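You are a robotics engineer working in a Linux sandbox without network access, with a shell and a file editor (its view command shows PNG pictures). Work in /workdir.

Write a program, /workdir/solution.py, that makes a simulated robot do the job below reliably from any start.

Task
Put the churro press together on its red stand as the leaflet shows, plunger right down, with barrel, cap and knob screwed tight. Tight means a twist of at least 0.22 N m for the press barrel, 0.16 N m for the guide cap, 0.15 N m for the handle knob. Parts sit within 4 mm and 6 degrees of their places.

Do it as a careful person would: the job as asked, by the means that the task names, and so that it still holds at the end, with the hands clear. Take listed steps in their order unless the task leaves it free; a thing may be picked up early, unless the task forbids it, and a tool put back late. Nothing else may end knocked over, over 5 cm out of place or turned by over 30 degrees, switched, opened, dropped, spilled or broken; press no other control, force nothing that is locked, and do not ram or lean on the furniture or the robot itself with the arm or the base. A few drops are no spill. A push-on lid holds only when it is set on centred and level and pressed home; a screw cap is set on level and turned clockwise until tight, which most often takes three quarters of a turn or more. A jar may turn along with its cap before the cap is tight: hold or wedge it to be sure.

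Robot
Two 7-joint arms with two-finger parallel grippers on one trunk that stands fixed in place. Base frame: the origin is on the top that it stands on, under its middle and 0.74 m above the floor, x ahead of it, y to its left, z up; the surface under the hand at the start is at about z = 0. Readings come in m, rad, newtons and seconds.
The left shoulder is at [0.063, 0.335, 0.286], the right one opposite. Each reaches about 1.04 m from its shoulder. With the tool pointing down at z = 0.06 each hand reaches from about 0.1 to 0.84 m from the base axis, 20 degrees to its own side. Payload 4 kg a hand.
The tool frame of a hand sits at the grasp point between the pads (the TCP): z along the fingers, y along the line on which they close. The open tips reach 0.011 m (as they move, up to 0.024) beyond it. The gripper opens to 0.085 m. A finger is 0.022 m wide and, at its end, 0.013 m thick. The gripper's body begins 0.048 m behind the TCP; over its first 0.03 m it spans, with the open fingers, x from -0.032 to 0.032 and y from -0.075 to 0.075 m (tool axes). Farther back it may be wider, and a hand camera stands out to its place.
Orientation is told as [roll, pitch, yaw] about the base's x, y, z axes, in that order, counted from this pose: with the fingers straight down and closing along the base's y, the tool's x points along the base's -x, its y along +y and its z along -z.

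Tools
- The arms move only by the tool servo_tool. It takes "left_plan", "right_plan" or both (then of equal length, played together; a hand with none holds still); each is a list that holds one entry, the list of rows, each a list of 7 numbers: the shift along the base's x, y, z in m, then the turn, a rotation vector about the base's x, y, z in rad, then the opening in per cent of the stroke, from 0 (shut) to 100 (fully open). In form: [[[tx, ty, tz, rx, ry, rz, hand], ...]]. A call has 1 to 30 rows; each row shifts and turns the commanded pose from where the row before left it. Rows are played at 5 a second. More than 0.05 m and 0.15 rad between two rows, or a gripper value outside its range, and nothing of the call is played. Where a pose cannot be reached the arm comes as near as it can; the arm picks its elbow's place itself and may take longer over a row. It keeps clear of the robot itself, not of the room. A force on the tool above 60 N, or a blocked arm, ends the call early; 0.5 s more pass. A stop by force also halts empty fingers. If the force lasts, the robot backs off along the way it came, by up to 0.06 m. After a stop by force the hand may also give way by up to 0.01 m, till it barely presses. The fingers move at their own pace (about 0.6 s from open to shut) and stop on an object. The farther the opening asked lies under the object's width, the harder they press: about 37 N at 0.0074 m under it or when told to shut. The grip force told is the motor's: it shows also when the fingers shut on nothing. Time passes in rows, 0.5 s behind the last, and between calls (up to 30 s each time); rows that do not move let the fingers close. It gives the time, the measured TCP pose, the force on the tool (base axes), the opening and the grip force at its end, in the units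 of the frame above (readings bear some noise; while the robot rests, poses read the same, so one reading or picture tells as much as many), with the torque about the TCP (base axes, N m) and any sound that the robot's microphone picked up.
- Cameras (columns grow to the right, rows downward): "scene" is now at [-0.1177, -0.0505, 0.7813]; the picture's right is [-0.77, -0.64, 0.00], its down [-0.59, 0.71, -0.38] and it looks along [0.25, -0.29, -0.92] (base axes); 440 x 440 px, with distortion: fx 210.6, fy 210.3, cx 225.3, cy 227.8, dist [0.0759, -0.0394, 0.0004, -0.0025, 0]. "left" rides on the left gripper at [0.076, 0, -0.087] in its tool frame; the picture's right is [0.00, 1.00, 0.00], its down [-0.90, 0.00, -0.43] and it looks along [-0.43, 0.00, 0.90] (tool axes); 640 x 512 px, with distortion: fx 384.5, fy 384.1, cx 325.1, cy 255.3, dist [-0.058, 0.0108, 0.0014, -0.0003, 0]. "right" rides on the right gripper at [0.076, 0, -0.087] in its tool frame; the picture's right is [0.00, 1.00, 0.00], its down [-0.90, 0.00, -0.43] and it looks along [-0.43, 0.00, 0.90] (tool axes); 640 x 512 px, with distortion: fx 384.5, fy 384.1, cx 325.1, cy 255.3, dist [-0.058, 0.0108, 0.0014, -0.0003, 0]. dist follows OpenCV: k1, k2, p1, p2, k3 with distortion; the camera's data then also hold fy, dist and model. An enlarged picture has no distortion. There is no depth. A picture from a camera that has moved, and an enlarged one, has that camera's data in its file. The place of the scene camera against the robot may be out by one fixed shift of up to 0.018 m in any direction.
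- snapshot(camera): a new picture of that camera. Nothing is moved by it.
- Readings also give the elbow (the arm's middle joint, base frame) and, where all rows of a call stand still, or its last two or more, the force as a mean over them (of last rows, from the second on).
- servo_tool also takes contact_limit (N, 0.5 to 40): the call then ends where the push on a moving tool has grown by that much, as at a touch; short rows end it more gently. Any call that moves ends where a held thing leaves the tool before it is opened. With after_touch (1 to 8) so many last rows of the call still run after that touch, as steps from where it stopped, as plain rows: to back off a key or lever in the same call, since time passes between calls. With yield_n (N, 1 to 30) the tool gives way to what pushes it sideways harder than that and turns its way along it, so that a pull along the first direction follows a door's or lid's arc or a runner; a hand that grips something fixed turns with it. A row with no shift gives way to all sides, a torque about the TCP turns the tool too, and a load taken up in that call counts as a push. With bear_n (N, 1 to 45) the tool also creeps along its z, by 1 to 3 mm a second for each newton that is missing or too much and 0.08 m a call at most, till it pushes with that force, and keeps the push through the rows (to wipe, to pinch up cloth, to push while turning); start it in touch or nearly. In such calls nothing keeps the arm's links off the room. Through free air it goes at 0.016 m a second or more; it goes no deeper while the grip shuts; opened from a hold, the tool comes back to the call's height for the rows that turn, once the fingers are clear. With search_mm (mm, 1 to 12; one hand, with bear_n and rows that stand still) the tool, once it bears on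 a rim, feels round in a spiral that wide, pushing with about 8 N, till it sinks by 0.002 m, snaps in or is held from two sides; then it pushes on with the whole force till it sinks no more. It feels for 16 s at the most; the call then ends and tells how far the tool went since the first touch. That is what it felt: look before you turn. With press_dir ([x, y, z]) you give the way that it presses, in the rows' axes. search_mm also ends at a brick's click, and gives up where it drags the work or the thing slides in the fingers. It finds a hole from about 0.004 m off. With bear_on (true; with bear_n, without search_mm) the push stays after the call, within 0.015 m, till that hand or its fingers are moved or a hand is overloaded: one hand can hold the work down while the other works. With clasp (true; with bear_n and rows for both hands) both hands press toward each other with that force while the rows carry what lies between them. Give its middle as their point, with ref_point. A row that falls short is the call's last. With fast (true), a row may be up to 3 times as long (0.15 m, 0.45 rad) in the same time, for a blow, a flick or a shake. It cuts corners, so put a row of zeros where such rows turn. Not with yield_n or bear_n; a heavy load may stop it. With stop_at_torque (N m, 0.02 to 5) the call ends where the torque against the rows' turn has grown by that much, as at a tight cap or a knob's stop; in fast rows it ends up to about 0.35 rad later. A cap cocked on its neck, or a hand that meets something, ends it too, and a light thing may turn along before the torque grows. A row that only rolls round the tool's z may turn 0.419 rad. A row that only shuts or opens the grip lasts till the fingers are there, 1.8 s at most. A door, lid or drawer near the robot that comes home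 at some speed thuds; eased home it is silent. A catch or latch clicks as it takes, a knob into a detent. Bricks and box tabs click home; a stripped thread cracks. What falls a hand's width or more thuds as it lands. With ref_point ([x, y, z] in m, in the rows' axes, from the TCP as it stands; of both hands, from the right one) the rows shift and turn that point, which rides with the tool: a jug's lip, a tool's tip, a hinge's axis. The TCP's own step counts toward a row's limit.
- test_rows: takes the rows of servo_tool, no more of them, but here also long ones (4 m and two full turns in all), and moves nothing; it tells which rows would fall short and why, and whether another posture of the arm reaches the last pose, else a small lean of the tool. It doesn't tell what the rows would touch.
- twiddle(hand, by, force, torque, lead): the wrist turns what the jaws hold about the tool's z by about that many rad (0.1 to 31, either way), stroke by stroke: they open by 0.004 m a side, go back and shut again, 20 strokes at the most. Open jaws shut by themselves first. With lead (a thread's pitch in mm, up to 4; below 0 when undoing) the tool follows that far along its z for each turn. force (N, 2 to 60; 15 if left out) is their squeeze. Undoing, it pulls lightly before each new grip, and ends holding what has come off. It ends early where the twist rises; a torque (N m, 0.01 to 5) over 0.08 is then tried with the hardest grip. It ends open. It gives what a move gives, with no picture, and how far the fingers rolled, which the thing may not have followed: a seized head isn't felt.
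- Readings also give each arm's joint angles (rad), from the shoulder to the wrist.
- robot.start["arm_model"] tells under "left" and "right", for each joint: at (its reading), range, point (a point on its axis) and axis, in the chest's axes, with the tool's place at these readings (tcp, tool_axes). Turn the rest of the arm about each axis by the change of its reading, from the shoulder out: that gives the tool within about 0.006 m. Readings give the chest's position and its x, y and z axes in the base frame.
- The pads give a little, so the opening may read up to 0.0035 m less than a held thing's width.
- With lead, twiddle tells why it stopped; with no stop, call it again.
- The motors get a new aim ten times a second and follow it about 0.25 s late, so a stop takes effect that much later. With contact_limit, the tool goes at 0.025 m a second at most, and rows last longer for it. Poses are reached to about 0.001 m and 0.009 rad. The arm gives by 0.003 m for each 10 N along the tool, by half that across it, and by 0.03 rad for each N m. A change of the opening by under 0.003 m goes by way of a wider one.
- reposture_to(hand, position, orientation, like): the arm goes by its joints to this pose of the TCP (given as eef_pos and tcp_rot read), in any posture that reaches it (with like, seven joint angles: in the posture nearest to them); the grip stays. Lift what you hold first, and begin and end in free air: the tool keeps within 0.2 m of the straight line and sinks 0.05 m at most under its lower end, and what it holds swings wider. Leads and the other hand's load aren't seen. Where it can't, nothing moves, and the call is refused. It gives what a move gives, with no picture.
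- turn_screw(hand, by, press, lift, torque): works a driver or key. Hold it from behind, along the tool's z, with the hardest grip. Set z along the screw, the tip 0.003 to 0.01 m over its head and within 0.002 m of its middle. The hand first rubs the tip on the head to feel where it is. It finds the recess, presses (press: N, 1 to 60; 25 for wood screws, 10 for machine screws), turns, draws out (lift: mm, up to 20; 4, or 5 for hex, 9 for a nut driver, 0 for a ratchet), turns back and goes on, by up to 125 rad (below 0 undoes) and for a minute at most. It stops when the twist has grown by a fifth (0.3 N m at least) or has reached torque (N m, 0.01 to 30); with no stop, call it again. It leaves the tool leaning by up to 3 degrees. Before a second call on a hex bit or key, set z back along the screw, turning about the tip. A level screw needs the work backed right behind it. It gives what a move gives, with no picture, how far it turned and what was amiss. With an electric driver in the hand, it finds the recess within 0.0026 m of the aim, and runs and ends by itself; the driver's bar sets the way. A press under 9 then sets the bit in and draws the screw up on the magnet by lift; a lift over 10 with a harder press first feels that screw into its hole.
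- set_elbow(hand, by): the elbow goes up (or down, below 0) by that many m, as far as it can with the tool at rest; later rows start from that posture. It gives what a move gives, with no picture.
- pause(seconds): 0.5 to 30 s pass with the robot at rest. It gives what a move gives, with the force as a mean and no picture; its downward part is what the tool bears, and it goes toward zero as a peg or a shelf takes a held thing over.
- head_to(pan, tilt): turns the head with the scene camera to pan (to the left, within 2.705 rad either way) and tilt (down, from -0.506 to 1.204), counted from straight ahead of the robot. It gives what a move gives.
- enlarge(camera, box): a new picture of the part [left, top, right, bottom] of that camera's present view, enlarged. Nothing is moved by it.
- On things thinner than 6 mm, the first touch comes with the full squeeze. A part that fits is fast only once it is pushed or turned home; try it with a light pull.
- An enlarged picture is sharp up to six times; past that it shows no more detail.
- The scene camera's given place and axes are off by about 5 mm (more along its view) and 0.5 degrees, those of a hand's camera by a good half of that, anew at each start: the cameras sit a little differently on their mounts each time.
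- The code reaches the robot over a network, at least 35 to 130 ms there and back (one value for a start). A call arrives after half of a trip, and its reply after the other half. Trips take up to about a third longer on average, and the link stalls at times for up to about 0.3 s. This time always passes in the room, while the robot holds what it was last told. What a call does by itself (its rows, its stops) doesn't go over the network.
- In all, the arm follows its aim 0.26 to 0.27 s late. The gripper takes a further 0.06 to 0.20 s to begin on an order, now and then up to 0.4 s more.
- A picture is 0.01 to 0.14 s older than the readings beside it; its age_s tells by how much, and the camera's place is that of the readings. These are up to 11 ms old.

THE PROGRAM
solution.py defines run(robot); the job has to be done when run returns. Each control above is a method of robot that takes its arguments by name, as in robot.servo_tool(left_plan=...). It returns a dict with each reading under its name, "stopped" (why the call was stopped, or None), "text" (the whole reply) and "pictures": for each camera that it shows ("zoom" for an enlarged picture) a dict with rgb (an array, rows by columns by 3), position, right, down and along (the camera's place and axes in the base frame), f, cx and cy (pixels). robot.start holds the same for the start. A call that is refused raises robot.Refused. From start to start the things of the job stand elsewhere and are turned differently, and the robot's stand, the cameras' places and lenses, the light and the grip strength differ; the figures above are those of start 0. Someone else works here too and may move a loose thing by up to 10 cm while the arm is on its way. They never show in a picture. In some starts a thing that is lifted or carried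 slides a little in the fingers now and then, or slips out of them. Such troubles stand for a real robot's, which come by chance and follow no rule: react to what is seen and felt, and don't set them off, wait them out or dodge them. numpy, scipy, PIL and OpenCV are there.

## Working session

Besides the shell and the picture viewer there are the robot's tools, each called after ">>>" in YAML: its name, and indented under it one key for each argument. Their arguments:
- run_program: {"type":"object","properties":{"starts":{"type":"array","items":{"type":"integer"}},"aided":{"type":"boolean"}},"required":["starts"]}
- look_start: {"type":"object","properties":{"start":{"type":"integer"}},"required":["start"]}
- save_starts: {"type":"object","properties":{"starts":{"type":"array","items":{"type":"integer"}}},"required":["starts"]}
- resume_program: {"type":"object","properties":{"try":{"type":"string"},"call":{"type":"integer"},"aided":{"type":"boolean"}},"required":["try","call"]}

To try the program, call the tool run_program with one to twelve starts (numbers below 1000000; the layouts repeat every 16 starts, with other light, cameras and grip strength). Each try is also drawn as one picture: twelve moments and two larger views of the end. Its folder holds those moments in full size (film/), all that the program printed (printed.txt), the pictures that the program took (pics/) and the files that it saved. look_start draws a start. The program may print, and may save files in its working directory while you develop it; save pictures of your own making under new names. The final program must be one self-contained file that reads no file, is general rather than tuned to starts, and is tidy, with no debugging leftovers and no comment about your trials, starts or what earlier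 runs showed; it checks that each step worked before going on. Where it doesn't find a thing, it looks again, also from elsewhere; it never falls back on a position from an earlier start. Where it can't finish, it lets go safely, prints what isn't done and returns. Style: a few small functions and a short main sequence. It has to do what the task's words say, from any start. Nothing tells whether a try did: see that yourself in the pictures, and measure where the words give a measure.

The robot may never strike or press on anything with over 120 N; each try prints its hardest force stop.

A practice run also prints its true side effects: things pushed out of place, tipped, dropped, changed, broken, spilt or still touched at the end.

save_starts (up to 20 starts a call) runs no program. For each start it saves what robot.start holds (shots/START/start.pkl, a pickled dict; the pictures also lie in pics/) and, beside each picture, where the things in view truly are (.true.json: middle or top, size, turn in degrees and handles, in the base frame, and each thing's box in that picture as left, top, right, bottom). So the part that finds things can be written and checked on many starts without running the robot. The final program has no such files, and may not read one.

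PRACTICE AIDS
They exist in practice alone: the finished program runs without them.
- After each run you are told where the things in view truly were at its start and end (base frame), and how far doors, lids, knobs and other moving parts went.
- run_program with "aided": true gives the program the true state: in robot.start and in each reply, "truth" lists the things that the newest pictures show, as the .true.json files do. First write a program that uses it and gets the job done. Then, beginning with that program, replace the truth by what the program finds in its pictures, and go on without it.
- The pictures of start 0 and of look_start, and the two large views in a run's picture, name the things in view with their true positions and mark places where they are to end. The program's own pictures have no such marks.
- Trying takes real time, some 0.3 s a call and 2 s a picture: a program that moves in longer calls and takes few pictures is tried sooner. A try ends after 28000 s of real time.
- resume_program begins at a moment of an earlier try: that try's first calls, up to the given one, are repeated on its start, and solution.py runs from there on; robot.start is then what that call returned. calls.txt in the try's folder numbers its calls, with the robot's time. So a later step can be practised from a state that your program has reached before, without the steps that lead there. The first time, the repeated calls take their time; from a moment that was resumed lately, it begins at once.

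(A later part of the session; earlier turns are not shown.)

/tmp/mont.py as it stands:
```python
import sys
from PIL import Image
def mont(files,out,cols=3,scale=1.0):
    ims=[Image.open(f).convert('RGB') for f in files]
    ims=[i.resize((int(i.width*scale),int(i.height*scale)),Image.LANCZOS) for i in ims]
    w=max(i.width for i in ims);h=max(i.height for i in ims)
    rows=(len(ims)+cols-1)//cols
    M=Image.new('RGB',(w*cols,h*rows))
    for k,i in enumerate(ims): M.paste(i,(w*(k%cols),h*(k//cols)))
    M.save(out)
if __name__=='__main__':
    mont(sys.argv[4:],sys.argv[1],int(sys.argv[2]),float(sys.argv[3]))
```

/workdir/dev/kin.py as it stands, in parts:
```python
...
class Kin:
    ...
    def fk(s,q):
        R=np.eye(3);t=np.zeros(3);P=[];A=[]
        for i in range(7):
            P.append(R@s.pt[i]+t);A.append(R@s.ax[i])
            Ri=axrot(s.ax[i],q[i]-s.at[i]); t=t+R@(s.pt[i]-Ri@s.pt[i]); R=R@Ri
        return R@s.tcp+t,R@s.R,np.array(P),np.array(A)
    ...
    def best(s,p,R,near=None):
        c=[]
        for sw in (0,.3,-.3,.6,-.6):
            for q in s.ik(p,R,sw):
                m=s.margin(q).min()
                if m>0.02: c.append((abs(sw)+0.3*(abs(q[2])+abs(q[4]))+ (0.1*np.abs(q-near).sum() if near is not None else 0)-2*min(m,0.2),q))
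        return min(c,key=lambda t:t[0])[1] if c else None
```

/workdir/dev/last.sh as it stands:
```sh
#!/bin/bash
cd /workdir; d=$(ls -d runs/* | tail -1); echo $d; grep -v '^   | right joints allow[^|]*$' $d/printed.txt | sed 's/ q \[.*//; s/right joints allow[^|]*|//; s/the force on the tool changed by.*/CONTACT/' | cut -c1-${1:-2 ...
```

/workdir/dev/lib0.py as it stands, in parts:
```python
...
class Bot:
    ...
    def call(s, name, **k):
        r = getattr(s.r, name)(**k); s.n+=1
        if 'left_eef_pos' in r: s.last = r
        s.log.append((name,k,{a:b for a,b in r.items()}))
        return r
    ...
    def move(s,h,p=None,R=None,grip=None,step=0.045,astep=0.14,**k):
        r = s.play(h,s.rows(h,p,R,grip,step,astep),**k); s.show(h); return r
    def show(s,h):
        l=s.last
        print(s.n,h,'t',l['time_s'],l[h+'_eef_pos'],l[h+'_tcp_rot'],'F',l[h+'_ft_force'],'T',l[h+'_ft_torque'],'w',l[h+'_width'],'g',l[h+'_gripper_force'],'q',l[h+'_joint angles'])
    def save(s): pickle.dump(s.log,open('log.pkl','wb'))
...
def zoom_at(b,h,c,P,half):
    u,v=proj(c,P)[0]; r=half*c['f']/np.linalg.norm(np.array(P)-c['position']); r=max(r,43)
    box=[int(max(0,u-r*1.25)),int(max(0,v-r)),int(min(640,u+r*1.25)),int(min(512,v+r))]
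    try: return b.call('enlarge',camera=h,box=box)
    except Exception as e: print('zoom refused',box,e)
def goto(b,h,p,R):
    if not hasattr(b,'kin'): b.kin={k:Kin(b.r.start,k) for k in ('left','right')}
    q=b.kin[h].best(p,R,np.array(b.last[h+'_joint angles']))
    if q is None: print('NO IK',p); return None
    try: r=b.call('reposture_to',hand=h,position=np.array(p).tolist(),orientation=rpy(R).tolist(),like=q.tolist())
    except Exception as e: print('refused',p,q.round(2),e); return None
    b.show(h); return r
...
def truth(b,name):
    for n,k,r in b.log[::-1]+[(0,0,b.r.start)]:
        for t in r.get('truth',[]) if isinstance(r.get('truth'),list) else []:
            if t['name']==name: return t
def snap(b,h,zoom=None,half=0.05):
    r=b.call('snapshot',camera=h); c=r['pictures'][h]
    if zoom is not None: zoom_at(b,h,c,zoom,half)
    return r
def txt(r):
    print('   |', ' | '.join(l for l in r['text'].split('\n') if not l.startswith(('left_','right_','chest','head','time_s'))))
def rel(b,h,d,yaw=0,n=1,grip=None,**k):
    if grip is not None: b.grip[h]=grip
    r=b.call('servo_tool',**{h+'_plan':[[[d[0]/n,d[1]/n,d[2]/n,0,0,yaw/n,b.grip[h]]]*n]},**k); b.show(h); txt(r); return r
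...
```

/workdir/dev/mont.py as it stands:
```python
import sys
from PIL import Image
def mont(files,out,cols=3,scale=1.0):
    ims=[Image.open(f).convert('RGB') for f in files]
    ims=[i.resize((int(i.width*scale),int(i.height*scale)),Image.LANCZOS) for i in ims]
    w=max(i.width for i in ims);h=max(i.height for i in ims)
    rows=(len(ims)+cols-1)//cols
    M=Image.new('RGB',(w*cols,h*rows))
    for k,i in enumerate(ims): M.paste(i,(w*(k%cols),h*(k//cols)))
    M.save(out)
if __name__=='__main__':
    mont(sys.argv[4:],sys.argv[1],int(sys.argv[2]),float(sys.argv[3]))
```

View /tmp/m.png

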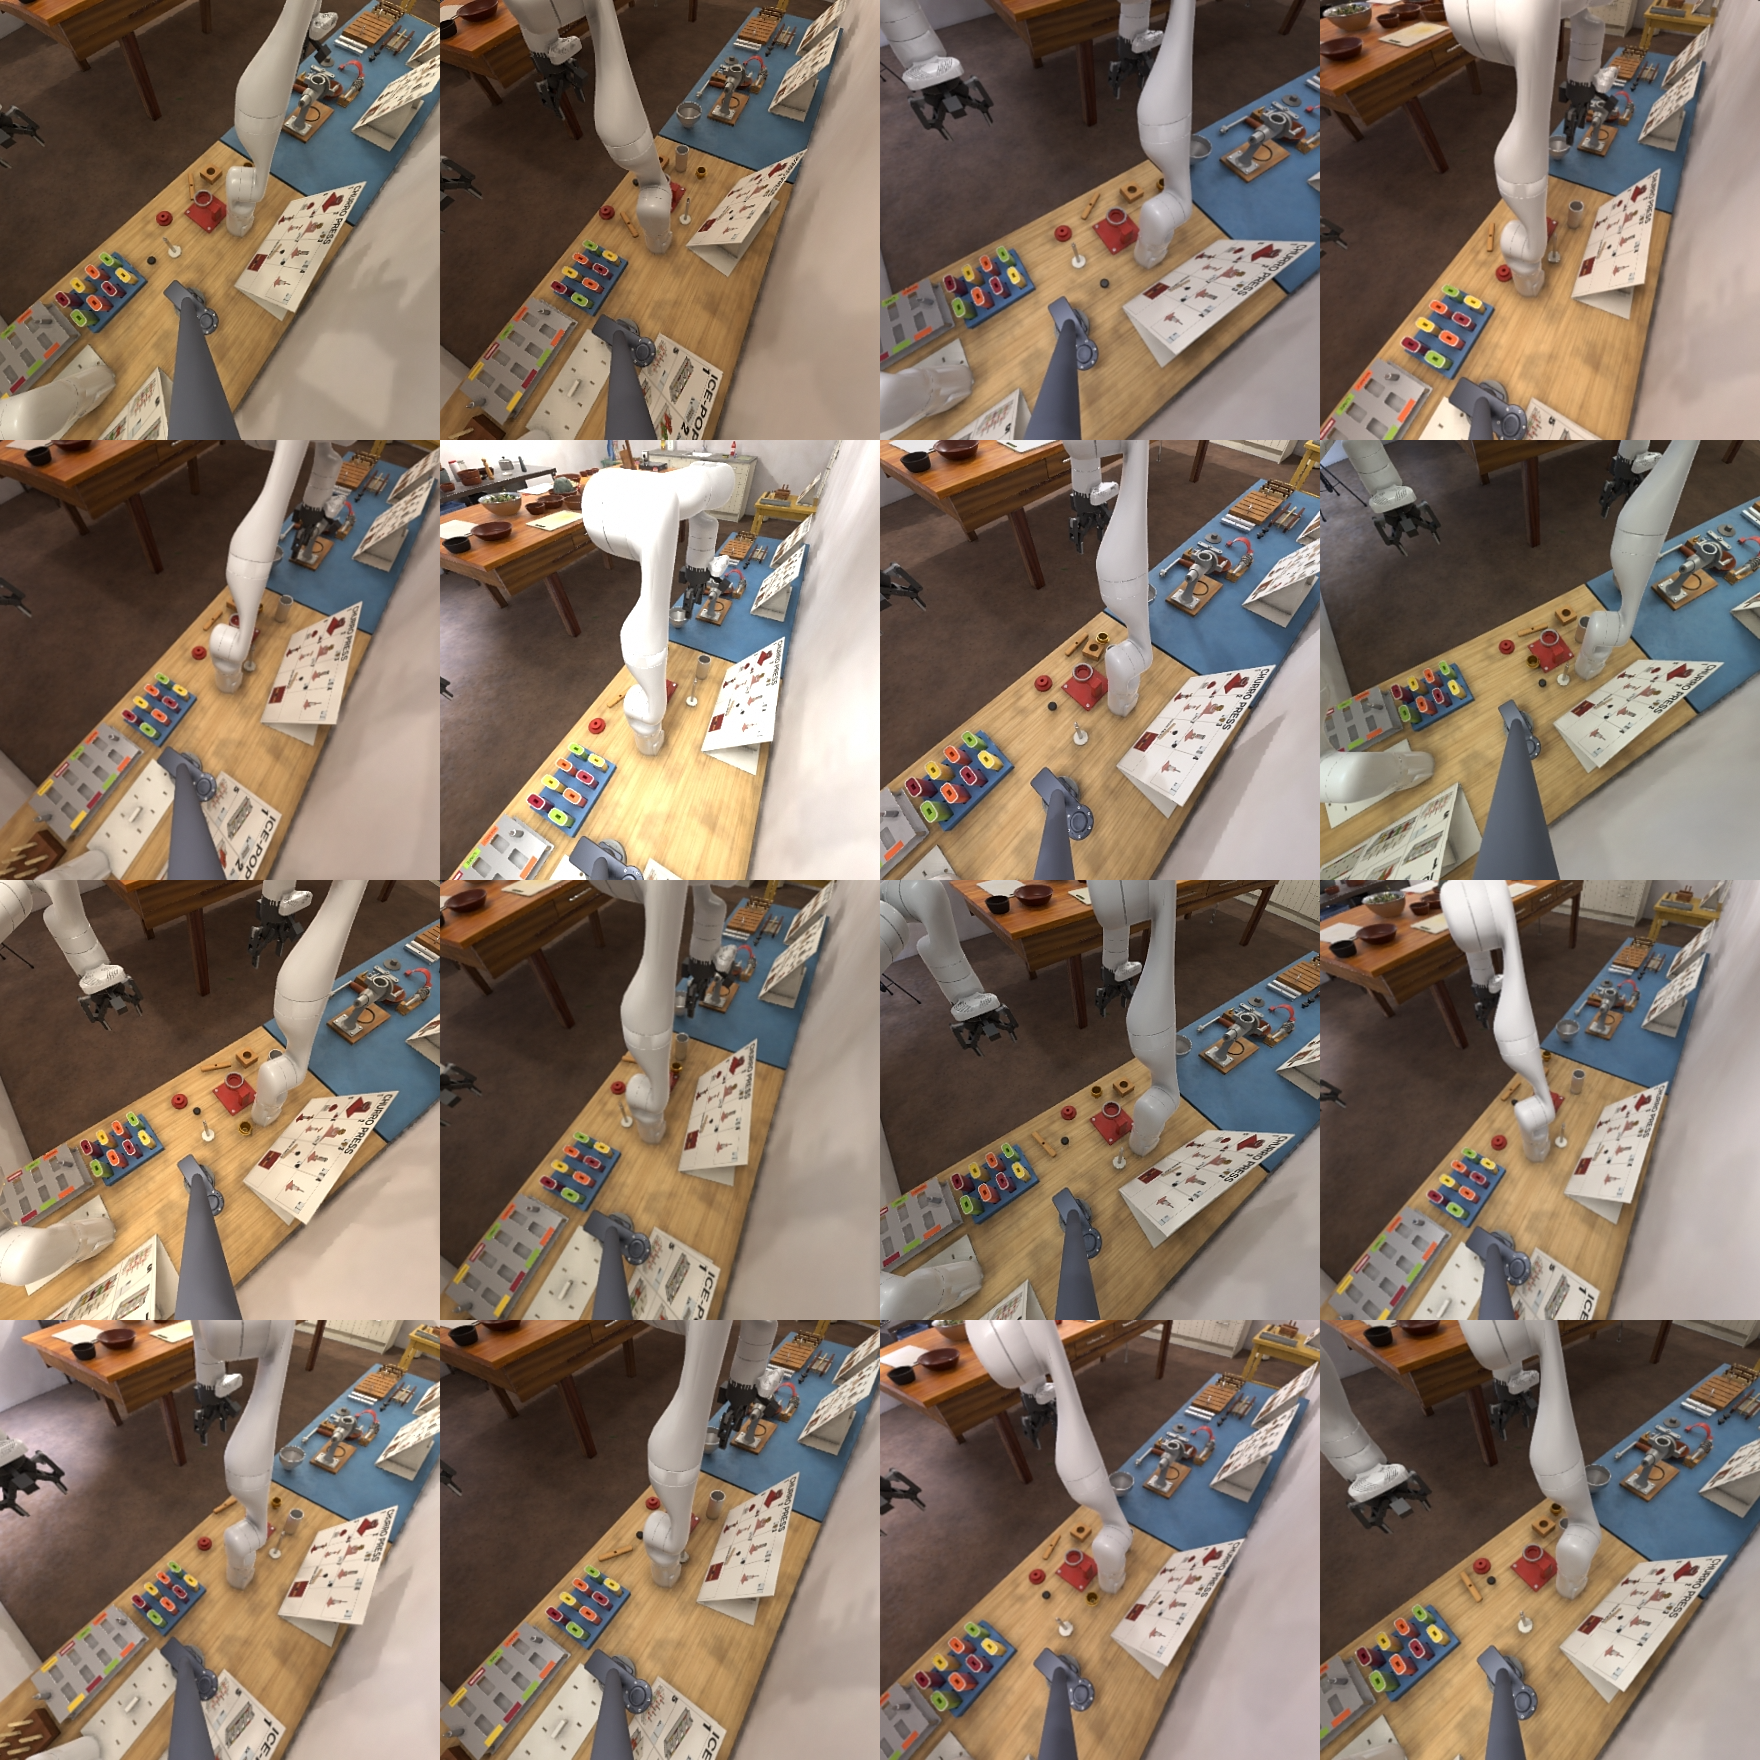

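```bash
cd /workdir; cat > /tmp/lay.py <<'E'
import json,glob,pickle,numpy as np
names=['star nozzle','press barrel','plunger','guide cap','cross handle','handle knob','nozzle rest']
for s in range(16):
    T={}
    for f in glob.glob(f'shots/{s}/pics/*.true.json'):
        for t in json.load(open(f))['things']: T.setdefault(t['name'],t)
    st=pickle.load(open(f'shots/{s}/start.pkl','rb'))
    print(s,'L',np.round(st['left_eef_pos'],2),'R',np.round(st['right_eef_pos'],2),st['head pan, tilt'], st['chest position'])
    print('   ',' '.join(f"{n.split()[-1][:4]}({T[n]['centre'][0]:.3f},{T[n]['centre'][1]:.3f}{(' y%d'%T[n]['yaw']) if n=='cross handle' else ''}{(' t%d'%T[n]['tilt']) if T[n]['tilt'] else ''})" if n in T else n+'?' for n in names))
    print('      others',[(k,v['centre'][:2]) for k,v in T.items() if k not in names and 'mould' not in k])
E
python3 /tmp/lay.py
```

```text
0 L [ 0.54 -0.01  0.32] R [ 0.17 -0.66  0.34] [-0.874, 1.178] [-0.0001, 0.0002, 0.2858]
    nozz(0.187,-0.552) barr(0.122,-0.450) plun(0.173,-0.093) cap(0.303,-0.164) hand(0.322,-0.342 y139) knob(0.209,-0.016) rest(0.298,-0.440)
      others [('hopper', [0.293, -0.74])]
1 L [ 0.37 -0.07  0.39] R [ 0.41 -0.47  0.36] [-1.091, 1.11] [-0.0001, -0.0, 0.2857]
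    nozz(0.046,-0.711) barr(0.150,-0.719) plun(0.010,-0.474) cap(0.316,-0.351) hand(0.202,-0.346 y149) knob(0.285,-0.539) rest(0.248,-0.690)
      others []
2 L [ 0.46 -0.04  0.39] R [ 0.47 -0.52  0.31] [-0.581, 1.098] [0.0, -0.0001, 0.2857]
    nozz(0.248,-0.553) press barrel? plun(0.170,-0.119) cap(0.295,-0.128) hand(0.339,-0.274 y-59) knob(0.055,-0.149) rest(0.298,-0.440)
      others [('hopper', [0.293, -0.74])]
3 L [ 0.45 -0.09  0.28] R [ 0.06 -0.68  0.38] [-1.127, 0.949] [0.0, -0.0001, 0.2858]
    nozz(0.221,-0.768) barr(0.016,-0.642) plun(0.023,-0.462) cap(0.156,-0.329) hand(0.283,-0.436 y-61) knob(0.187,-0.436) nozzle rest?
      others [('leaflet', [-0.168, -0.565])]
4 L [ 0.46 -0.04  0.39] R [ 0.06 -0.8   0.28] [-0.97, 1.096] [-0.0001, 0.0, 0.2857]
    nozz(0.139,-0.703) barr(0.036,-0.735) plun(0.024,-0.439) cap(0.234,-0.375) hand(0.285,-0.548 y-91) handle knob? rest(0.248,-0.690)
      others [('hopper', [0.243, -0.99]), ('leaflet', [-0.182, -0.487])]
5 L [ 0.54 -0.07  0.29] R [ 0.06 -0.68  0.38] [-1.103, 0.869] [-0.0002, -0.0001, 0.2858]
    nozz(0.223,-0.779) barr(0.000,-0.719) plun(-0.015,-0.563) cap(0.274,-0.298) hand(0.266,-0.446 y-108) knob(0.137,-0.434) rest(0.248,-0.690)
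      others [('leaflet', [-0.206, -0.601])]
6 L [ 0.46 -0.03  0.39] R [ 0.4  -0.57  0.34] [-0.836, 1.037] [0.0001, -0.0, 0.2858]
    nozz(0.281,-0.480 t8) barr(0.176,-0.425) plun(0.078,-0.151) cap(0.321,-0.199) hand(0.354,-0.405 y-85) knob(0.223,-0.160) rest(0.279,-0.427)
      others [('hopper', [0.293, -0.74])]
7 L [ 0.54 -0.02  0.32] R [ 0.42 -0.64  0.29] [-0.546, 1.201] [-0.0002, -0.0001, 0.2859]
    nozz(0.179,-0.159) barr(0.181,-0.391) plun(0.064,-0.225) cap(0.300,-0.107) hand(0.313,-0.236 y79) knob(0.091,-0.149) rest(0.298,-0.390)
      others [('hopper', [0.293, -0.69])]
8 L [ 0.45 -0.09  0.31] R [ 0.38 -0.55  0.34] [-0.634, 1.157] [-0.0002, 0.0001, 0.2859]
    nozz(0.051,-0.233) barr(0.188,-0.481) plun(0.116,-0.112) cap(0.298,-0.100) hand(0.344,-0.310 y65) knob(0.217,-0.130) rest(0.298,-0.440)
      others [('hopper', [0.293, -0.74])]
9 L [ 0.45 -0.09  0.29] R [ 0.06 -0.68  0.32] [-1.119, 1.07] [-0.0001, 0.0001, 0.2857]
    nozz(0.098,-0.636) barr(0.120,-0.734) plun(0.167,-0.326) cap(0.283,-0.448) hand(0.288,-0.609 y13) knob(0.124,-0.396) rest(0.248,-0.690)
      others [('leaflet', [-0.143, -0.468])]
10 L [ 0.45 -0.08  0.34] R [ 0.45 -0.49  0.28] [-0.642, 1.04] [0.0, -0.0001, 0.2858]
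    nozz(0.338,-0.323) press barrel? plun(0.052,-0.217) cap(0.338,-0.180) hand(0.277,-0.035 y9) knob(0.236,-0.103) rest(0.298,-0.440)
      others [('hopper', [0.293, -0.74])]
11 L [ 0.54 -0.05  0.29] R [ 0.41 -0.63  0.29] [-1.072, 0.979] [-0.0002, -0.0001, 0.2859]
    nozz(0.267,-0.798) barr(0.049,-0.689) plun(-0.010,-0.410) cap(0.210,-0.289) hand(0.313,-0.532 y85) knob(0.257,-0.479) rest(0.248,-0.690)
      others []
12 L [ 0.46 -0.05  0.39] R [ 0.35 -0.55  0.36] [-0.876, 1.049] [-0.0002, -0.0, 0.2858]
    nozz(0.149,-0.723) barr(0.026,-0.653) plun(0.008,-0.508) cap(0.266,-0.357) hand(0.331,-0.574 y-103) handle knob? rest(0.248,-0.690)
      others []
13 L [ 0.45 -0.07  0.39] R [ 0.06 -0.68  0.35] [-0.997, 1.061] [0.0002, -0.0001, 0.2858]
    nozz(0.247,-0.804) barr(0.045,-0.668) plun(0.046,-0.426) cap(0.284,-0.578) hand(0.262,-0.301 y56) knob(0.229,-0.412) rest(0.248,-0.690)
      others [('leaflet', [-0.139, -0.531])]
14 L [ 0.46 -0.05  0.39] R [ 0.46 -0.52  0.35] [-0.935, 1.026] [0.0, -0.0001, 0.2857]
    nozz(0.069,-0.229) barr(0.103,-0.496) plun(0.083,-0.099) cap(0.306,-0.178) hand(0.354,-0.312 y106) knob(0.218,-0.144) rest(0.298,-0.440)
      others [('hopper', [0.293, -0.74])]
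15 L [ 0.37 -0.07  0.34] R [ 0.46 -0.48  0.33] [-0.766, 1.044] [0.0, 0.0002, 0.2861]
    nozz(0.316,-0.530) barr(0.200,-0.458) plun(0.066,-0.130) cap(0.335,-0.159) hand(0.296,-0.085 y-7) knob(0.259,-0.147) rest(0.298,-0.440)
      others [('hopper', [0.293, -0.74])]
```

```bash
cd /workdir; python3 - <<'E'
import pickle,numpy as np,sys
sys.path.insert(0,'dev')
from kin import *; from lib0 import *
st=pickle.load(open('shots/12/start.pkl','rb'))
print(st['arm_model']['right']['range'], st['arm_model']['left']['range']); print([k for k in st])
K=Kin(st,'left')
for ring in ((0.158,-0.55),(0.208,-0.30)):
  for az in (20,30,35,40,45,60,90):
    for el in (0,15,30):
        a=np.radians(az);e=np.radians(el)
        z=np.array([-np.sin(a)*np.cos(e),-np.cos(a)*np.cos(e),-np.sin(e)]); y=np.cross(z,[0,0,1]);y/=np.linalg.norm(y); x=np.cross(y,z)
        R=np.c_[x,y,z]; p=np.array([ring[0]+0.011,ring[1]+0.05,0.254])-z*0.024
        q=K.best(p,R)
        if q is not None: 
            t,_,P,A=K.fk(q); print(ring,az,el,x.round(2),q.round(2),P[3].round(2),P[5].round(2))
E
cat runs/013_start12/solution.py | sed -n '/^def run/,$p'; sed -n 190,200p runs/013_start12/calls.txt
```

```text
[[-3.05433, 3.05433], [-2.19911, 2.19911], [-3.05433, 3.05433], [0.03491, 2.53073], [-3.05433, 3.05433], [-2.04204, 2.04204], [-3.05433, 3.05433]] [[-3.05433, 3.05433], [-2.19911, 2.19911], [-3.05433, 3.05433], [0.03491, 2.53073], [-3.05433, 3.05433], [-2.04204, 2.04204], [-3.05433, 3.05433]]
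['stopped', 'text', 'time_s', 'left_eef_pos', 'left_tcp_rot', 'left_ft_force', 'left_ft_torque', 'left_width', 'left_gripper_force', 'left_joint angles', 'left_elbow', 'right_eef_pos', 'right_tcp_rot', 'right_ft_force', 'right_ft_torque', 'right_width', 'right_gripper_force', 'right_joint angles', 'right_elbow', 'chest position', 'chest axes', 'head pan, tilt', 'pictures', 'arm_model']
(0.158, -0.55) 20 0 [ 0. -0.  1.] [ 1.16  1.04  0.    1.41  0.88 -1.09 -0.51] [ 0.21 -0.    0.5 ] [ 0.28 -0.19  0.25]
(0.158, -0.55) 20 15 [-0.09 -0.24  0.97] [ 1.18  0.91  0.    1.37  1.19 -0.78 -0.82] [0.19 0.03 0.54] [ 0.28 -0.2   0.34]
(0.158, -0.55) 20 30 [-0.17 -0.47  0.87] [ 1.21  0.85  0.    1.19 -1.32  0.62  1.67] [0.18 0.04 0.56] [ 0.27 -0.23  0.42]
(0.158, -0.55) 30 0 [ 0. -0.  1.] [ 1.1   1.12  0.    1.21  1.15 -1.16 -0.73] [ 0.24 -0.    0.47] [ 0.33 -0.21  0.25]
(0.158, -0.55) 30 15 [-0.13 -0.22  0.97] [ 1.11  0.99  0.    1.17  1.47 -0.94 -1.03] [0.22 0.02 0.52] [ 0.33 -0.22  0.34]
(0.158, -0.55) 30 30 [-0.25 -0.43  0.87] [ 1.16  0.94  0.    1.   -1.19  0.85  1.62] [0.2  0.02 0.53] [ 0.31 -0.25  0.42]
(0.158, -0.55) 35 0 [ 0. -0.  1.] [ 1.08  1.17  0.    1.08  1.27 -1.21 -0.84] [ 0.25 -0.01  0.45] [ 0.36 -0.23  0.25]
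(0.158, -0.55) 35 15 [-0.15 -0.21  0.97] [ 1.09  1.05  0.    1.04 -1.57  1.03  2.02] [0.23 0.01 0.5 ] [ 0.35 -0.24  0.34]
(0.158, -0.55) 35 30 [-0.29 -0.41  0.87] [ 1.14  1.    0.    0.87 -1.13  0.97  1.59] [0.21 0.01 0.51] [ 0.33 -0.26  0.42]
(0.158, -0.55) 40 0 [ 0. -0.  1.] [ 1.06  1.23  0.    0.92  1.37 -1.27 -0.96] [ 0.26 -0.01  0.43] [ 0.38 -0.25  0.25]
(0.158, -0.55) 40 15 [-0.17 -0.2   0.97] [ 1.07  1.11  0.    0.89 -1.47  1.13  1.93] [0.24 0.   0.47] [ 0.38 -0.25  0.34]
(0.158, -0.55) 40 30 [-0.32 -0.38  0.87] [ 1.12  1.07  0.    0.71 -1.09  1.1   1.55] [0.23 0.   0.49] [ 0.35 -0.28  0.42]
(0.158, -0.55) 45 0 [ 0. -0.  1.] [ 1.04  1.31  0.    0.73  1.45 -1.34 -1.09] [ 0.27 -0.02  0.4 ] [ 0.4  -0.26  0.25]
(0.158, -0.55) 45 15 [-0.18 -0.18  0.97] [ 1.06  1.2   0.    0.69 -1.4   1.23  1.83] [ 0.26 -0.01  0.44] [ 0.4  -0.27  0.34]
(0.158, -0.55) 45 30 [-0.35 -0.35  0.87] [ 1.11  1.17  0.    0.5  -1.05  1.24  1.49] [ 0.24 -0.01  0.45] [ 0.37 -0.3   0.42]
(0.208, -0.3) 20 0 [ 0. -0.  1.] [ 0.77  0.86  0.    2.08  1.15 -1.49 -0.19] [0.29 0.11 0.56] [0.33 0.06 0.25]
(0.208, -0.3) 20 15 [-0.09 -0.24  0.97] [ 0.8   0.64  0.    2.06  1.27 -1.14 -0.44] [0.24 0.15 0.62] [0.33 0.05 0.34]
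(0.208, -0.3) 20 30 [-0.17 -0.47  0.87] [ 0.87  0.48  0.    1.94  1.57 -0.85 -0.86] [0.19 0.18 0.66] [0.32 0.02 0.42]
(0.208, -0.3) 30 0 [ 0. -0.  1.] [ 0.73  0.9   0.    1.89  1.38 -1.5  -0.35] [0.31 0.12 0.55] [0.38 0.04 0.25]
(0.208, -0.3) 30 15 [-0.13 -0.22  0.97] [ 0.75  0.7   0.    1.88  1.52 -1.23 -0.58] [0.26 0.15 0.61] [0.38 0.03 0.34]
(0.208, -0.3) 30 30 [-0.25 -0.43  0.87] [ 0.83  0.56  0.    1.79 -1.36  1.01  2.21] [0.22 0.17 0.64] [ 0.36 -0.    0.42]
(0.208, -0.3) 35 0 [ 0. -0.  1.] [ 0.72  0.92  0.    1.79  1.47 -1.53 -0.43] [0.32 0.11 0.54] [0.41 0.02 0.25]
(0.208, -0.3) 35 15 [-0.15 -0.21  0.97] [ 0.74  0.74  0.    1.78 -1.52  1.28  2.5 ] [0.27 0.14 0.6 ] [0.4  0.01 0.34]
(0.208, -0.3) 35 30 [-0.29 -0.41  0.87] [ 0.81  0.61  0.    1.7  -1.28  1.09  2.18] [0.23 0.16 0.63] [ 0.38 -0.01  0.42]
(0.208, -0.3) 40 0 [ 0. -0.  1.] [ 0.72  0.95  0.    1.68  1.56 -1.56 -0.5 ] [0.32 0.11 0.53] [0.43 0.   0.25]
(0.208, -0.3) 40 15 [-0.17 -0.2   0.97] [ 0.74  0.78  0.    1.68 -1.43  1.34  2.44] [0.28 0.13 0.58] [ 0.43 -0.    0.34]
(0.208, -0.3) 40 30 [-0.32 -0.38  0.87] [ 0.81  0.65  0.    1.61 -1.21  1.17  2.16] [0.24 0.15 0.62] [ 0.4  -0.03  0.42]
(0.208, -0.3) 45 0 [ 0. -0.  1.] [ 0.72  0.99  0.    1.57 -1.51  1.61  2.56] [0.33 0.1  0.52] [ 0.45 -0.02  0.25]
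(0.208, -0.3) 45 15 [-0.18 -0.18  0.97] [ 0.74  0.83  0.    1.57 -1.36  1.41  2.38] [0.29 0.13 0.57] [ 0.45 -0.02  0.34]
(0.208, -0.3) 45 30 [-0.35 -0.35  0.87] [ 0.8   0.7   0.    1.51 -1.15  1.26  2.14] [0.25 0.14 0.61] [ 0.42 -0.05  0.42]
(0.208, -0.3) 60 0 [ 0. -0.  1.] [ 0.75  1.12  0.    1.2  -1.36  1.79  2.34] [0.34 0.08 0.47] [ 0.51 -0.08  0.25]
(0.208, -0.3) 60 15 [-0.22 -0.13  0.97] [ 0.76  0.98  0.    1.21 -1.19  1.64  2.23] [0.32 0.09 0.52] [ 0.5  -0.09  0.34]
(0.208, -0.3) 60 30 [-0.43 -0.25  0.87] [ 0.82  0.85  0.    1.19 -1.    1.52  2.09] [0.28 0.1  0.56] [ 0.47 -0.11  0.42]
def run(robot):
    b=Bot(robot); h='right'; b.grip[h]=80
    ring=np.array([0.158,-0.5505])
    r=b.call('pause',seconds=0.5); b.show(h)
    R=down(np.radians(77))
    han=[0.331,-0.574]
    b.move(h,[*han,0.33],R,grip=50)
    b.move(h,[*han,0.08],R); snap(b,h,[*han,0.019],0.02)
    pick(b,h,[*han,0.003+tip(0.022)],R,50,0.28)
    snap(b,h,b.pose(h)[0],0.03)
    R=down(np.pi/2)
    b.move(h,[*ring,0.305],R); fine(b,h,[*ring,0.302],R,n=4)
    for i in range(12):
        r=rel(b,h,[0,0,-0.004],n=1,contact_limit=5)
        if r['stopped']: break
    snap(b,h,b.pose(h)[0],0.03); print(truth(b,'cross handle'))
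    rel(b,h,[0,0,0],grip=50)
    b.move(h,[*ring,0.32],R); snap(b,h,[*ring,0.265],0.02); print(truth(b,'cross handle'))
    kn=[0.287,-0.45]
    b.move(h,[*kn,0.32],R,grip=60)
    pick(b,h,[*kn,0.010+tip(0.03)],R,60,0.29)
    snap(b,h,b.pose(h)[0],0.03)
    b.move(h,[*ring,0.32],R); fine(b,h,[*ring,0.312],R,n=4)
    for i in range(12):
        r=rel(b,h,[0,0,-0.004],n=1,contact_limit=5)
        if r['stopped']: break
    snap(b,h,b.pose(h)[0],0.03); print(truth(b,'handle knob'))
    b.save()
190 362.4 s servo_tool
191 363.1 s servo_tool
192 363.9 s servo_tool
193 365.0 s servo_tool
194 365.1 s snapshot
195 365.1 s enlarge
```

```bash
cd /workdir; cat > /tmp/body.py <<'E'
def st(b,h):
    snap(b,h); print('      ',[(n,truth(b,n)['yaw'],truth(b,n)['foot_top_z'][0]) for n in ('handle knob','cross handle','plunger') if truth(b,n)], b.last['right_elbow'])
def run(robot):
    b=Bot(robot); h='right'; b.grip[h]=0; L='left'
    ring=np.array([0.158,-0.5505])
    r=b.call('pause',seconds=0.5); b.show(h); b.show(L)
    a=np.radians(35);e=np.radians(10)
    z=np.array([-np.sin(a)*np.cos(e),-np.cos(a)*np.cos(e),-np.sin(e)]); y=np.cross(z,[0,0,1]);y/=np.linalg.norm(y); R=np.c_[np.cross(y,z),y,z]
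    tipp=np.array([ring[0]+0.011+0.012,ring[1]+0.045,0.254]); p=tipp-z*0.024
    rel(b,L,[0,0,0],grip=0)
    goto(b,L,p-z*0.16,R); st(b,L)
    b.move(L,p-z*0.03,R); st(b,L)
    b.move(L,p,R,step=0.01); st(b,L); st(b,h); b.call('snapshot',camera='scene')
    for i in range(6):
        r=b.call('twiddle',hand=h,by=10,force=20,torque=0.24,lead=1.0); b.show(h); b.show(L); txt(r); st(b,L)
        zoom_at(b,L,b.log[-1][2]['pictures'][L],[*ring,0.27],0.03)
        if 'rose to' in r['text']: break
    st(b,h)
    b.save()
E
cat dev/kin.py dev/lib0.py /tmp/body.py > solution.py
```

```text
(no output)
```

>>> resume_program:
  try: "013_start12"
  call: 195
  aided: true

```text
start 12: the program ran to its end; ended at 575 s after 23 calls; force stops 0; side effects: none; picture: runs/016_start12/film.png
truly, at the start (base frame, m): star nozzle middle [0.149, -0.723, 0.025], turned 166.0 degrees; plunger middle [0.008, -0.508, 0.083], turned 168.0 degrees; cross handle middle [0.331, -0.574, 0.01], turned -103.0 degrees; press barrel middle [0.026, -0.653, 0.058], turned -148.0 degrees; guide cap middle [0.266, -0.357, 0.015], turned 43.0 degrees; nozzle rest middle [0.248, -0.69, 0.017], turned 90.0 degrees; hibiscus mould middle [0.238, -0.027, 0.053], turned 90.0 degrees; pineapple mould middle [0.238, -0.079, 0.053], turned 90.0 degrees; mamey mould middle [0.238, -0.131, 0.053], turned 90.0 degrees; lime mould middle [0.238, -0.183, 0.053], turned 90.0 degrees; lime mould middle [0.158, -0.027, 0.053], turned 90.0 degrees; mamey mould middle [0.158, -0.079, 0.053], turned 90.0 degrees
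truly, at the end (base frame, m): plunger middle [0.158, -0.549, 0.189], turned 171.0 degrees; cross handle middle [0.158, -0.549, 0.253], turned -93.0 degrees; press barrel middle [0.158, -0.55, 0.147], turned 16.0 degrees; guide cap middle [0.158, -0.55, 0.212], turned 137.0 degrees; handle knob middle [0.158, -0.549, 0.277], turned 48.0 degrees; nozzle rest middle [0.248, -0.69, 0.017], turned 90.0 degrees; pineapple mould middle [0.158, -0.183, 0.053], turned 90.0 degrees; lime mould middle [0.238, -0.183, 0.053], turned 90.0 degrees; hibiscus mould middle [0.158, -0.131, 0.053], turned 90.0 degrees; leaflet middle [-0.2, -0.527, 0.133], turned 98.0 degrees; mamey mould middle [0.238, -0.131, 0.053], turned 90.0 degrees
1.035, 2.114]
       [('handle knob', 154.0, 0.269), ('cross handle', -90.0, 0.244), ('plunger', -180.0, 0.106)] [-0.0008, -0.2922, 0.7015]
       [('handle knob', 154.0, 0.269), ('cross handle', -90.0, 0.244), ('plunger', -180.0, 0.106)] [-0.0008, -0.2922, 0.7015]
11 right t 423.1 [0.1574, -0.5494, 0.2998] [-0.005, -0.004, 1.007] F [0.2, -0.6, -1.0] T [0.04, 0.05, 0.01] w 0.0439 g 0.0 q [-0.705, -0.169, 0.384, 2.026, 0.061, 1.271, -1.07]
11 left t 423.1 [0.1941, -0.4855, 0.2598] [-0.033, 1.398, 0.934] F [0.1, 0.4, 1.0] T [0.01, 0.0, -0.04] w 0.0 g 32.5 q [1.03, 1.103, -0.098, 1.019, -1.597, 1.035, 2.114]
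   | fingers rolled: 10.001 | strokes: 5
       [('handle knob', -57.0, 0.267), ('cross handle', -95.0, 0.244), ('plunger', 170.0, 0.106)] [0.0035, -0.2912, 0.7013]
14 right t 471.6 [0.1571, -0.5498, 0.2986] [-0.002, -0.007, 0.433] F [-0.1, -0.7, -0.7] T [0.02, 0.01, -0.02] w 0.0433 g 0.1 q [-0.785, -0.162, 0.323, 2.026, 0.045, 1.267, -1.618]
14 left t 471.6 [0.1941, -0.4855, 0.2598] [-0.033, 1.398, 0.934] F [0.4, 0.1, 0.8] T [-0.02, 0.02, -0.04] w 0.0 g 33.0 q [1.03, 1.103, -0.099, 1.019, -1.595, 1.035, 2.114]
   | fingers rolled: 10.001 | strokes: 5
       [('handle knob', 95.0, 0.266), ('cross handle', -94.0, 0.244), ('plunger', 170.0, 0.106)] [0.0062, -0.2875, 0.7005]
17 right t 517.8 [0.1576, -0.5492, 0.2972] [-0.01, -0.01, -0.145] F [0.1, -0.1, 0.2] T [-0.01, -0.01, -0.01] w 0.0433 g 0.1 q [-0.86, -0.166, 0.251, 2.037, 0.04, 1.25, -2.19]
17 left t 517.8 [0.1941, -0.4855, 0.2598] [-0.033, 1.398, 0.934] F [-0.3, -0.6, 0.3] T [-0.02, 0.02, 0.02] w 0.0 g 32.9 q [1.03, 1.103, -0.101, 1.019, -1.595, 1.033, 2.114]
   | fingers rolled: 10.001 | strokes: 4
       [('handle knob', -113.0, 0.264), ('cross handle', -94.0, 0.244), ('plunger', 171.0, 0.106)] [0.0121, -0.281, 0.7032]
20 right t 574.2 [0.1563, -0.5492, 0.2971] [-0.018, -0.003, 0.003] F [-0.6, -0.3, 0.7] T [0.04, 0.01, 0.01] w 0.0423 g 0.0 q [-0.852, -0.171, 0.251, 2.042, 0.051, 1.248, -2.054]
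20 left t 574.2 [0.1941, -0.4855, 0.2597] [-0.033, 1.398, 0.934] F [0.9, 0.3, 0.0] T [0.0, 0.0, 0.0] w 0.0 g 33.1 q [1.028, 1.103, -0.101, 1.019, -1.593, 1.033, 2.114]
   | fingers rolled: 9.163 | strokes: 5 | stopped: the twist at the wrist rose to the torque asked for
       [('handle knob', 48.0, 0.263), ('cross handle', -93.0, 0.244), ('plunger', 171.0, 0.106)] [0.012, -0.2809, 0.7009]
       [('handle knob', 48.0, 0.263), ('cross handle', -93.0, 0.244), ('plunger', 171.0, 0.106)] [0.012, -0.2809, 0.7009]
```

```bash
cd /workdir; dev/last.sh 200 | head -30
```

```text
runs/016_start12
1 right t 367.6 [0.1583, -0.5501, 0.302] [0.0, 0.0, 1.571] F [0.5, -0.6, 0.8] T [-0.01, -0.03, 0.02] w 0.0302 g 40.5
1 left t 367.6 [0.4566, -0.0529, 0.388] [0.0, 0.0, 0.0] F [0.5, 0.8, -1.2] T [0.0, -0.01, 0.03] w 0.0851 g 0.1
2 left t 369.0 [0.4566, -0.053, 0.3879] [0.0, 0.0, 0.0] F [-0.9, 0.5, 0.2] T [0.0, 0.0, 0.02] w 0.0 g 33.2
   | left joints allow a turn about the tool's z of: [0.698, -5.76]
3 left t 374.2 [0.2853, -0.3575, 0.2855] [0.01, 1.396, 0.97] F [-0.6, 0.5, 0.5] T [0.04, 0.02, 0.02] w 0.0 g 32.9
       [('handle knob', 154.0, 0.269), ('cross handle', -90.0, 0.244), ('plunger', -180.0, 0.106)] [-0.0008, -0.2922, 0.7015]
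5 left t 375.4 [0.2116, -0.4621, 0.262] [0.014, 1.396, 0.97] F [0.2, 0.0, -0.1] T [0.01, 0.0, -0.01] w 0.0 g 32.7
       [('handle knob', 154.0, 0.269), ('cross handle', -90.0, 0.244), ('plunger', -180.0, 0.106)] [-0.0008, -0.2922, 0.7015]
7 left t 376.7 [0.194, -0.4857, 0.2595] [-0.031, 1.398, 0.934] F [0.3, 0.6, -0.7] T [0.03, -0.03, 0.0] w 0.0 g 33.0
       [('handle knob', 154.0, 0.269), ('cross handle', -90.0, 0.244), ('plunger', -180.0, 0.106)] [-0.0008, -0.2922, 0.7015]
       [('handle knob', 154.0, 0.269), ('cross handle', -90.0, 0.244), ('plunger', -180.0, 0.106)] [-0.0008, -0.2922, 0.7015]
11 right t 423.1 [0.1574, -0.5494, 0.2998] [-0.005, -0.004, 1.007] F [0.2, -0.6, -1.0] T [0.04, 0.05, 0.01] w 0.0439 g 0.0
11 left t 423.1 [0.1941, -0.4855, 0.2598] [-0.033, 1.398, 0.934] F [0.1, 0.4, 1.0] T [0.01, 0.0, -0.04] w 0.0 g 32.5
   | fingers rolled: 10.001 | strokes: 5
       [('handle knob', -57.0, 0.267), ('cross handle', -95.0, 0.244), ('plunger', 170.0, 0.106)] [0.0035, -0.2912, 0.7013]
14 right t 471.6 [0.1571, -0.5498, 0.2986] [-0.002, -0.007, 0.433] F [-0.1, -0.7, -0.7] T [0.02, 0.01, -0.02] w 0.0433 g 0.1
14 left t 471.6 [0.1941, -0.4855, 0.2598] [-0.033, 1.398, 0.934] F [0.4, 0.1, 0.8] T [-0.02, 0.02, -0.04] w 0.0 g 33.0
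   | fingers rolled: 10.001 | strokes: 5
       [('handle knob', 95.0, 0.266), ('cross handle', -94.0, 0.244), ('plunger', 170.0, 0.106)] [0.0062, -0.2875, 0.7005]
17 right t 517.8 [0.1576, -0.5492, 0.2972] [-0.01, -0.01, -0.145] F [0.1, -0.1, 0.2] T [-0.01, -0.01, -0.01] w 0.0433 g 0.1
17 left t 517.8 [0.1941, -0.4855, 0.2598] [-0.033, 1.398, 0.934] F [-0.3, -0.6, 0.3] T [-0.02, 0.02, 0.02] w 0.0 g 32.9
   | fingers rolled: 10.001 | strokes: 4
       [('handle knob', -113.0, 0.264), ('cross handle', -94.0, 0.244), ('plunger', 171.0, 0.106)] [0.0121, -0.281, 0.7032]
20 right t 574.2 [0.1563, -0.5492, 0.2971] [-0.018, -0.003, 0.003] F [-0.6, -0.3, 0.7] T [0.04, 0.01, 0.01] w 0.0423 g 0.0
20 left t 574.2 [0.1941, -0.4855, 0.2597] [-0.033, 1.398, 0.934] F [0.9, 0.3, 0.0] T [0.0, 0.0, 0.0] w 0.0 g 33.1
   | fingers rolled: 9.163 | strokes: 5 | stopped: the twist at the wrist rose to the torque asked for
       [('handle knob', 48.0, 0.263), ('cross handle', -93.0, 0.244), ('plunger', 171.0, 0.106)] [0.012, -0.2809, 0.7009]
       [('handle knob', 48.0, 0.263), ('cross handle', -93.0, 0.244), ('plunger', 171.0, 0.106)] [0.012, -0.2809, 0.7009]
218 574.6 s snapshot
```

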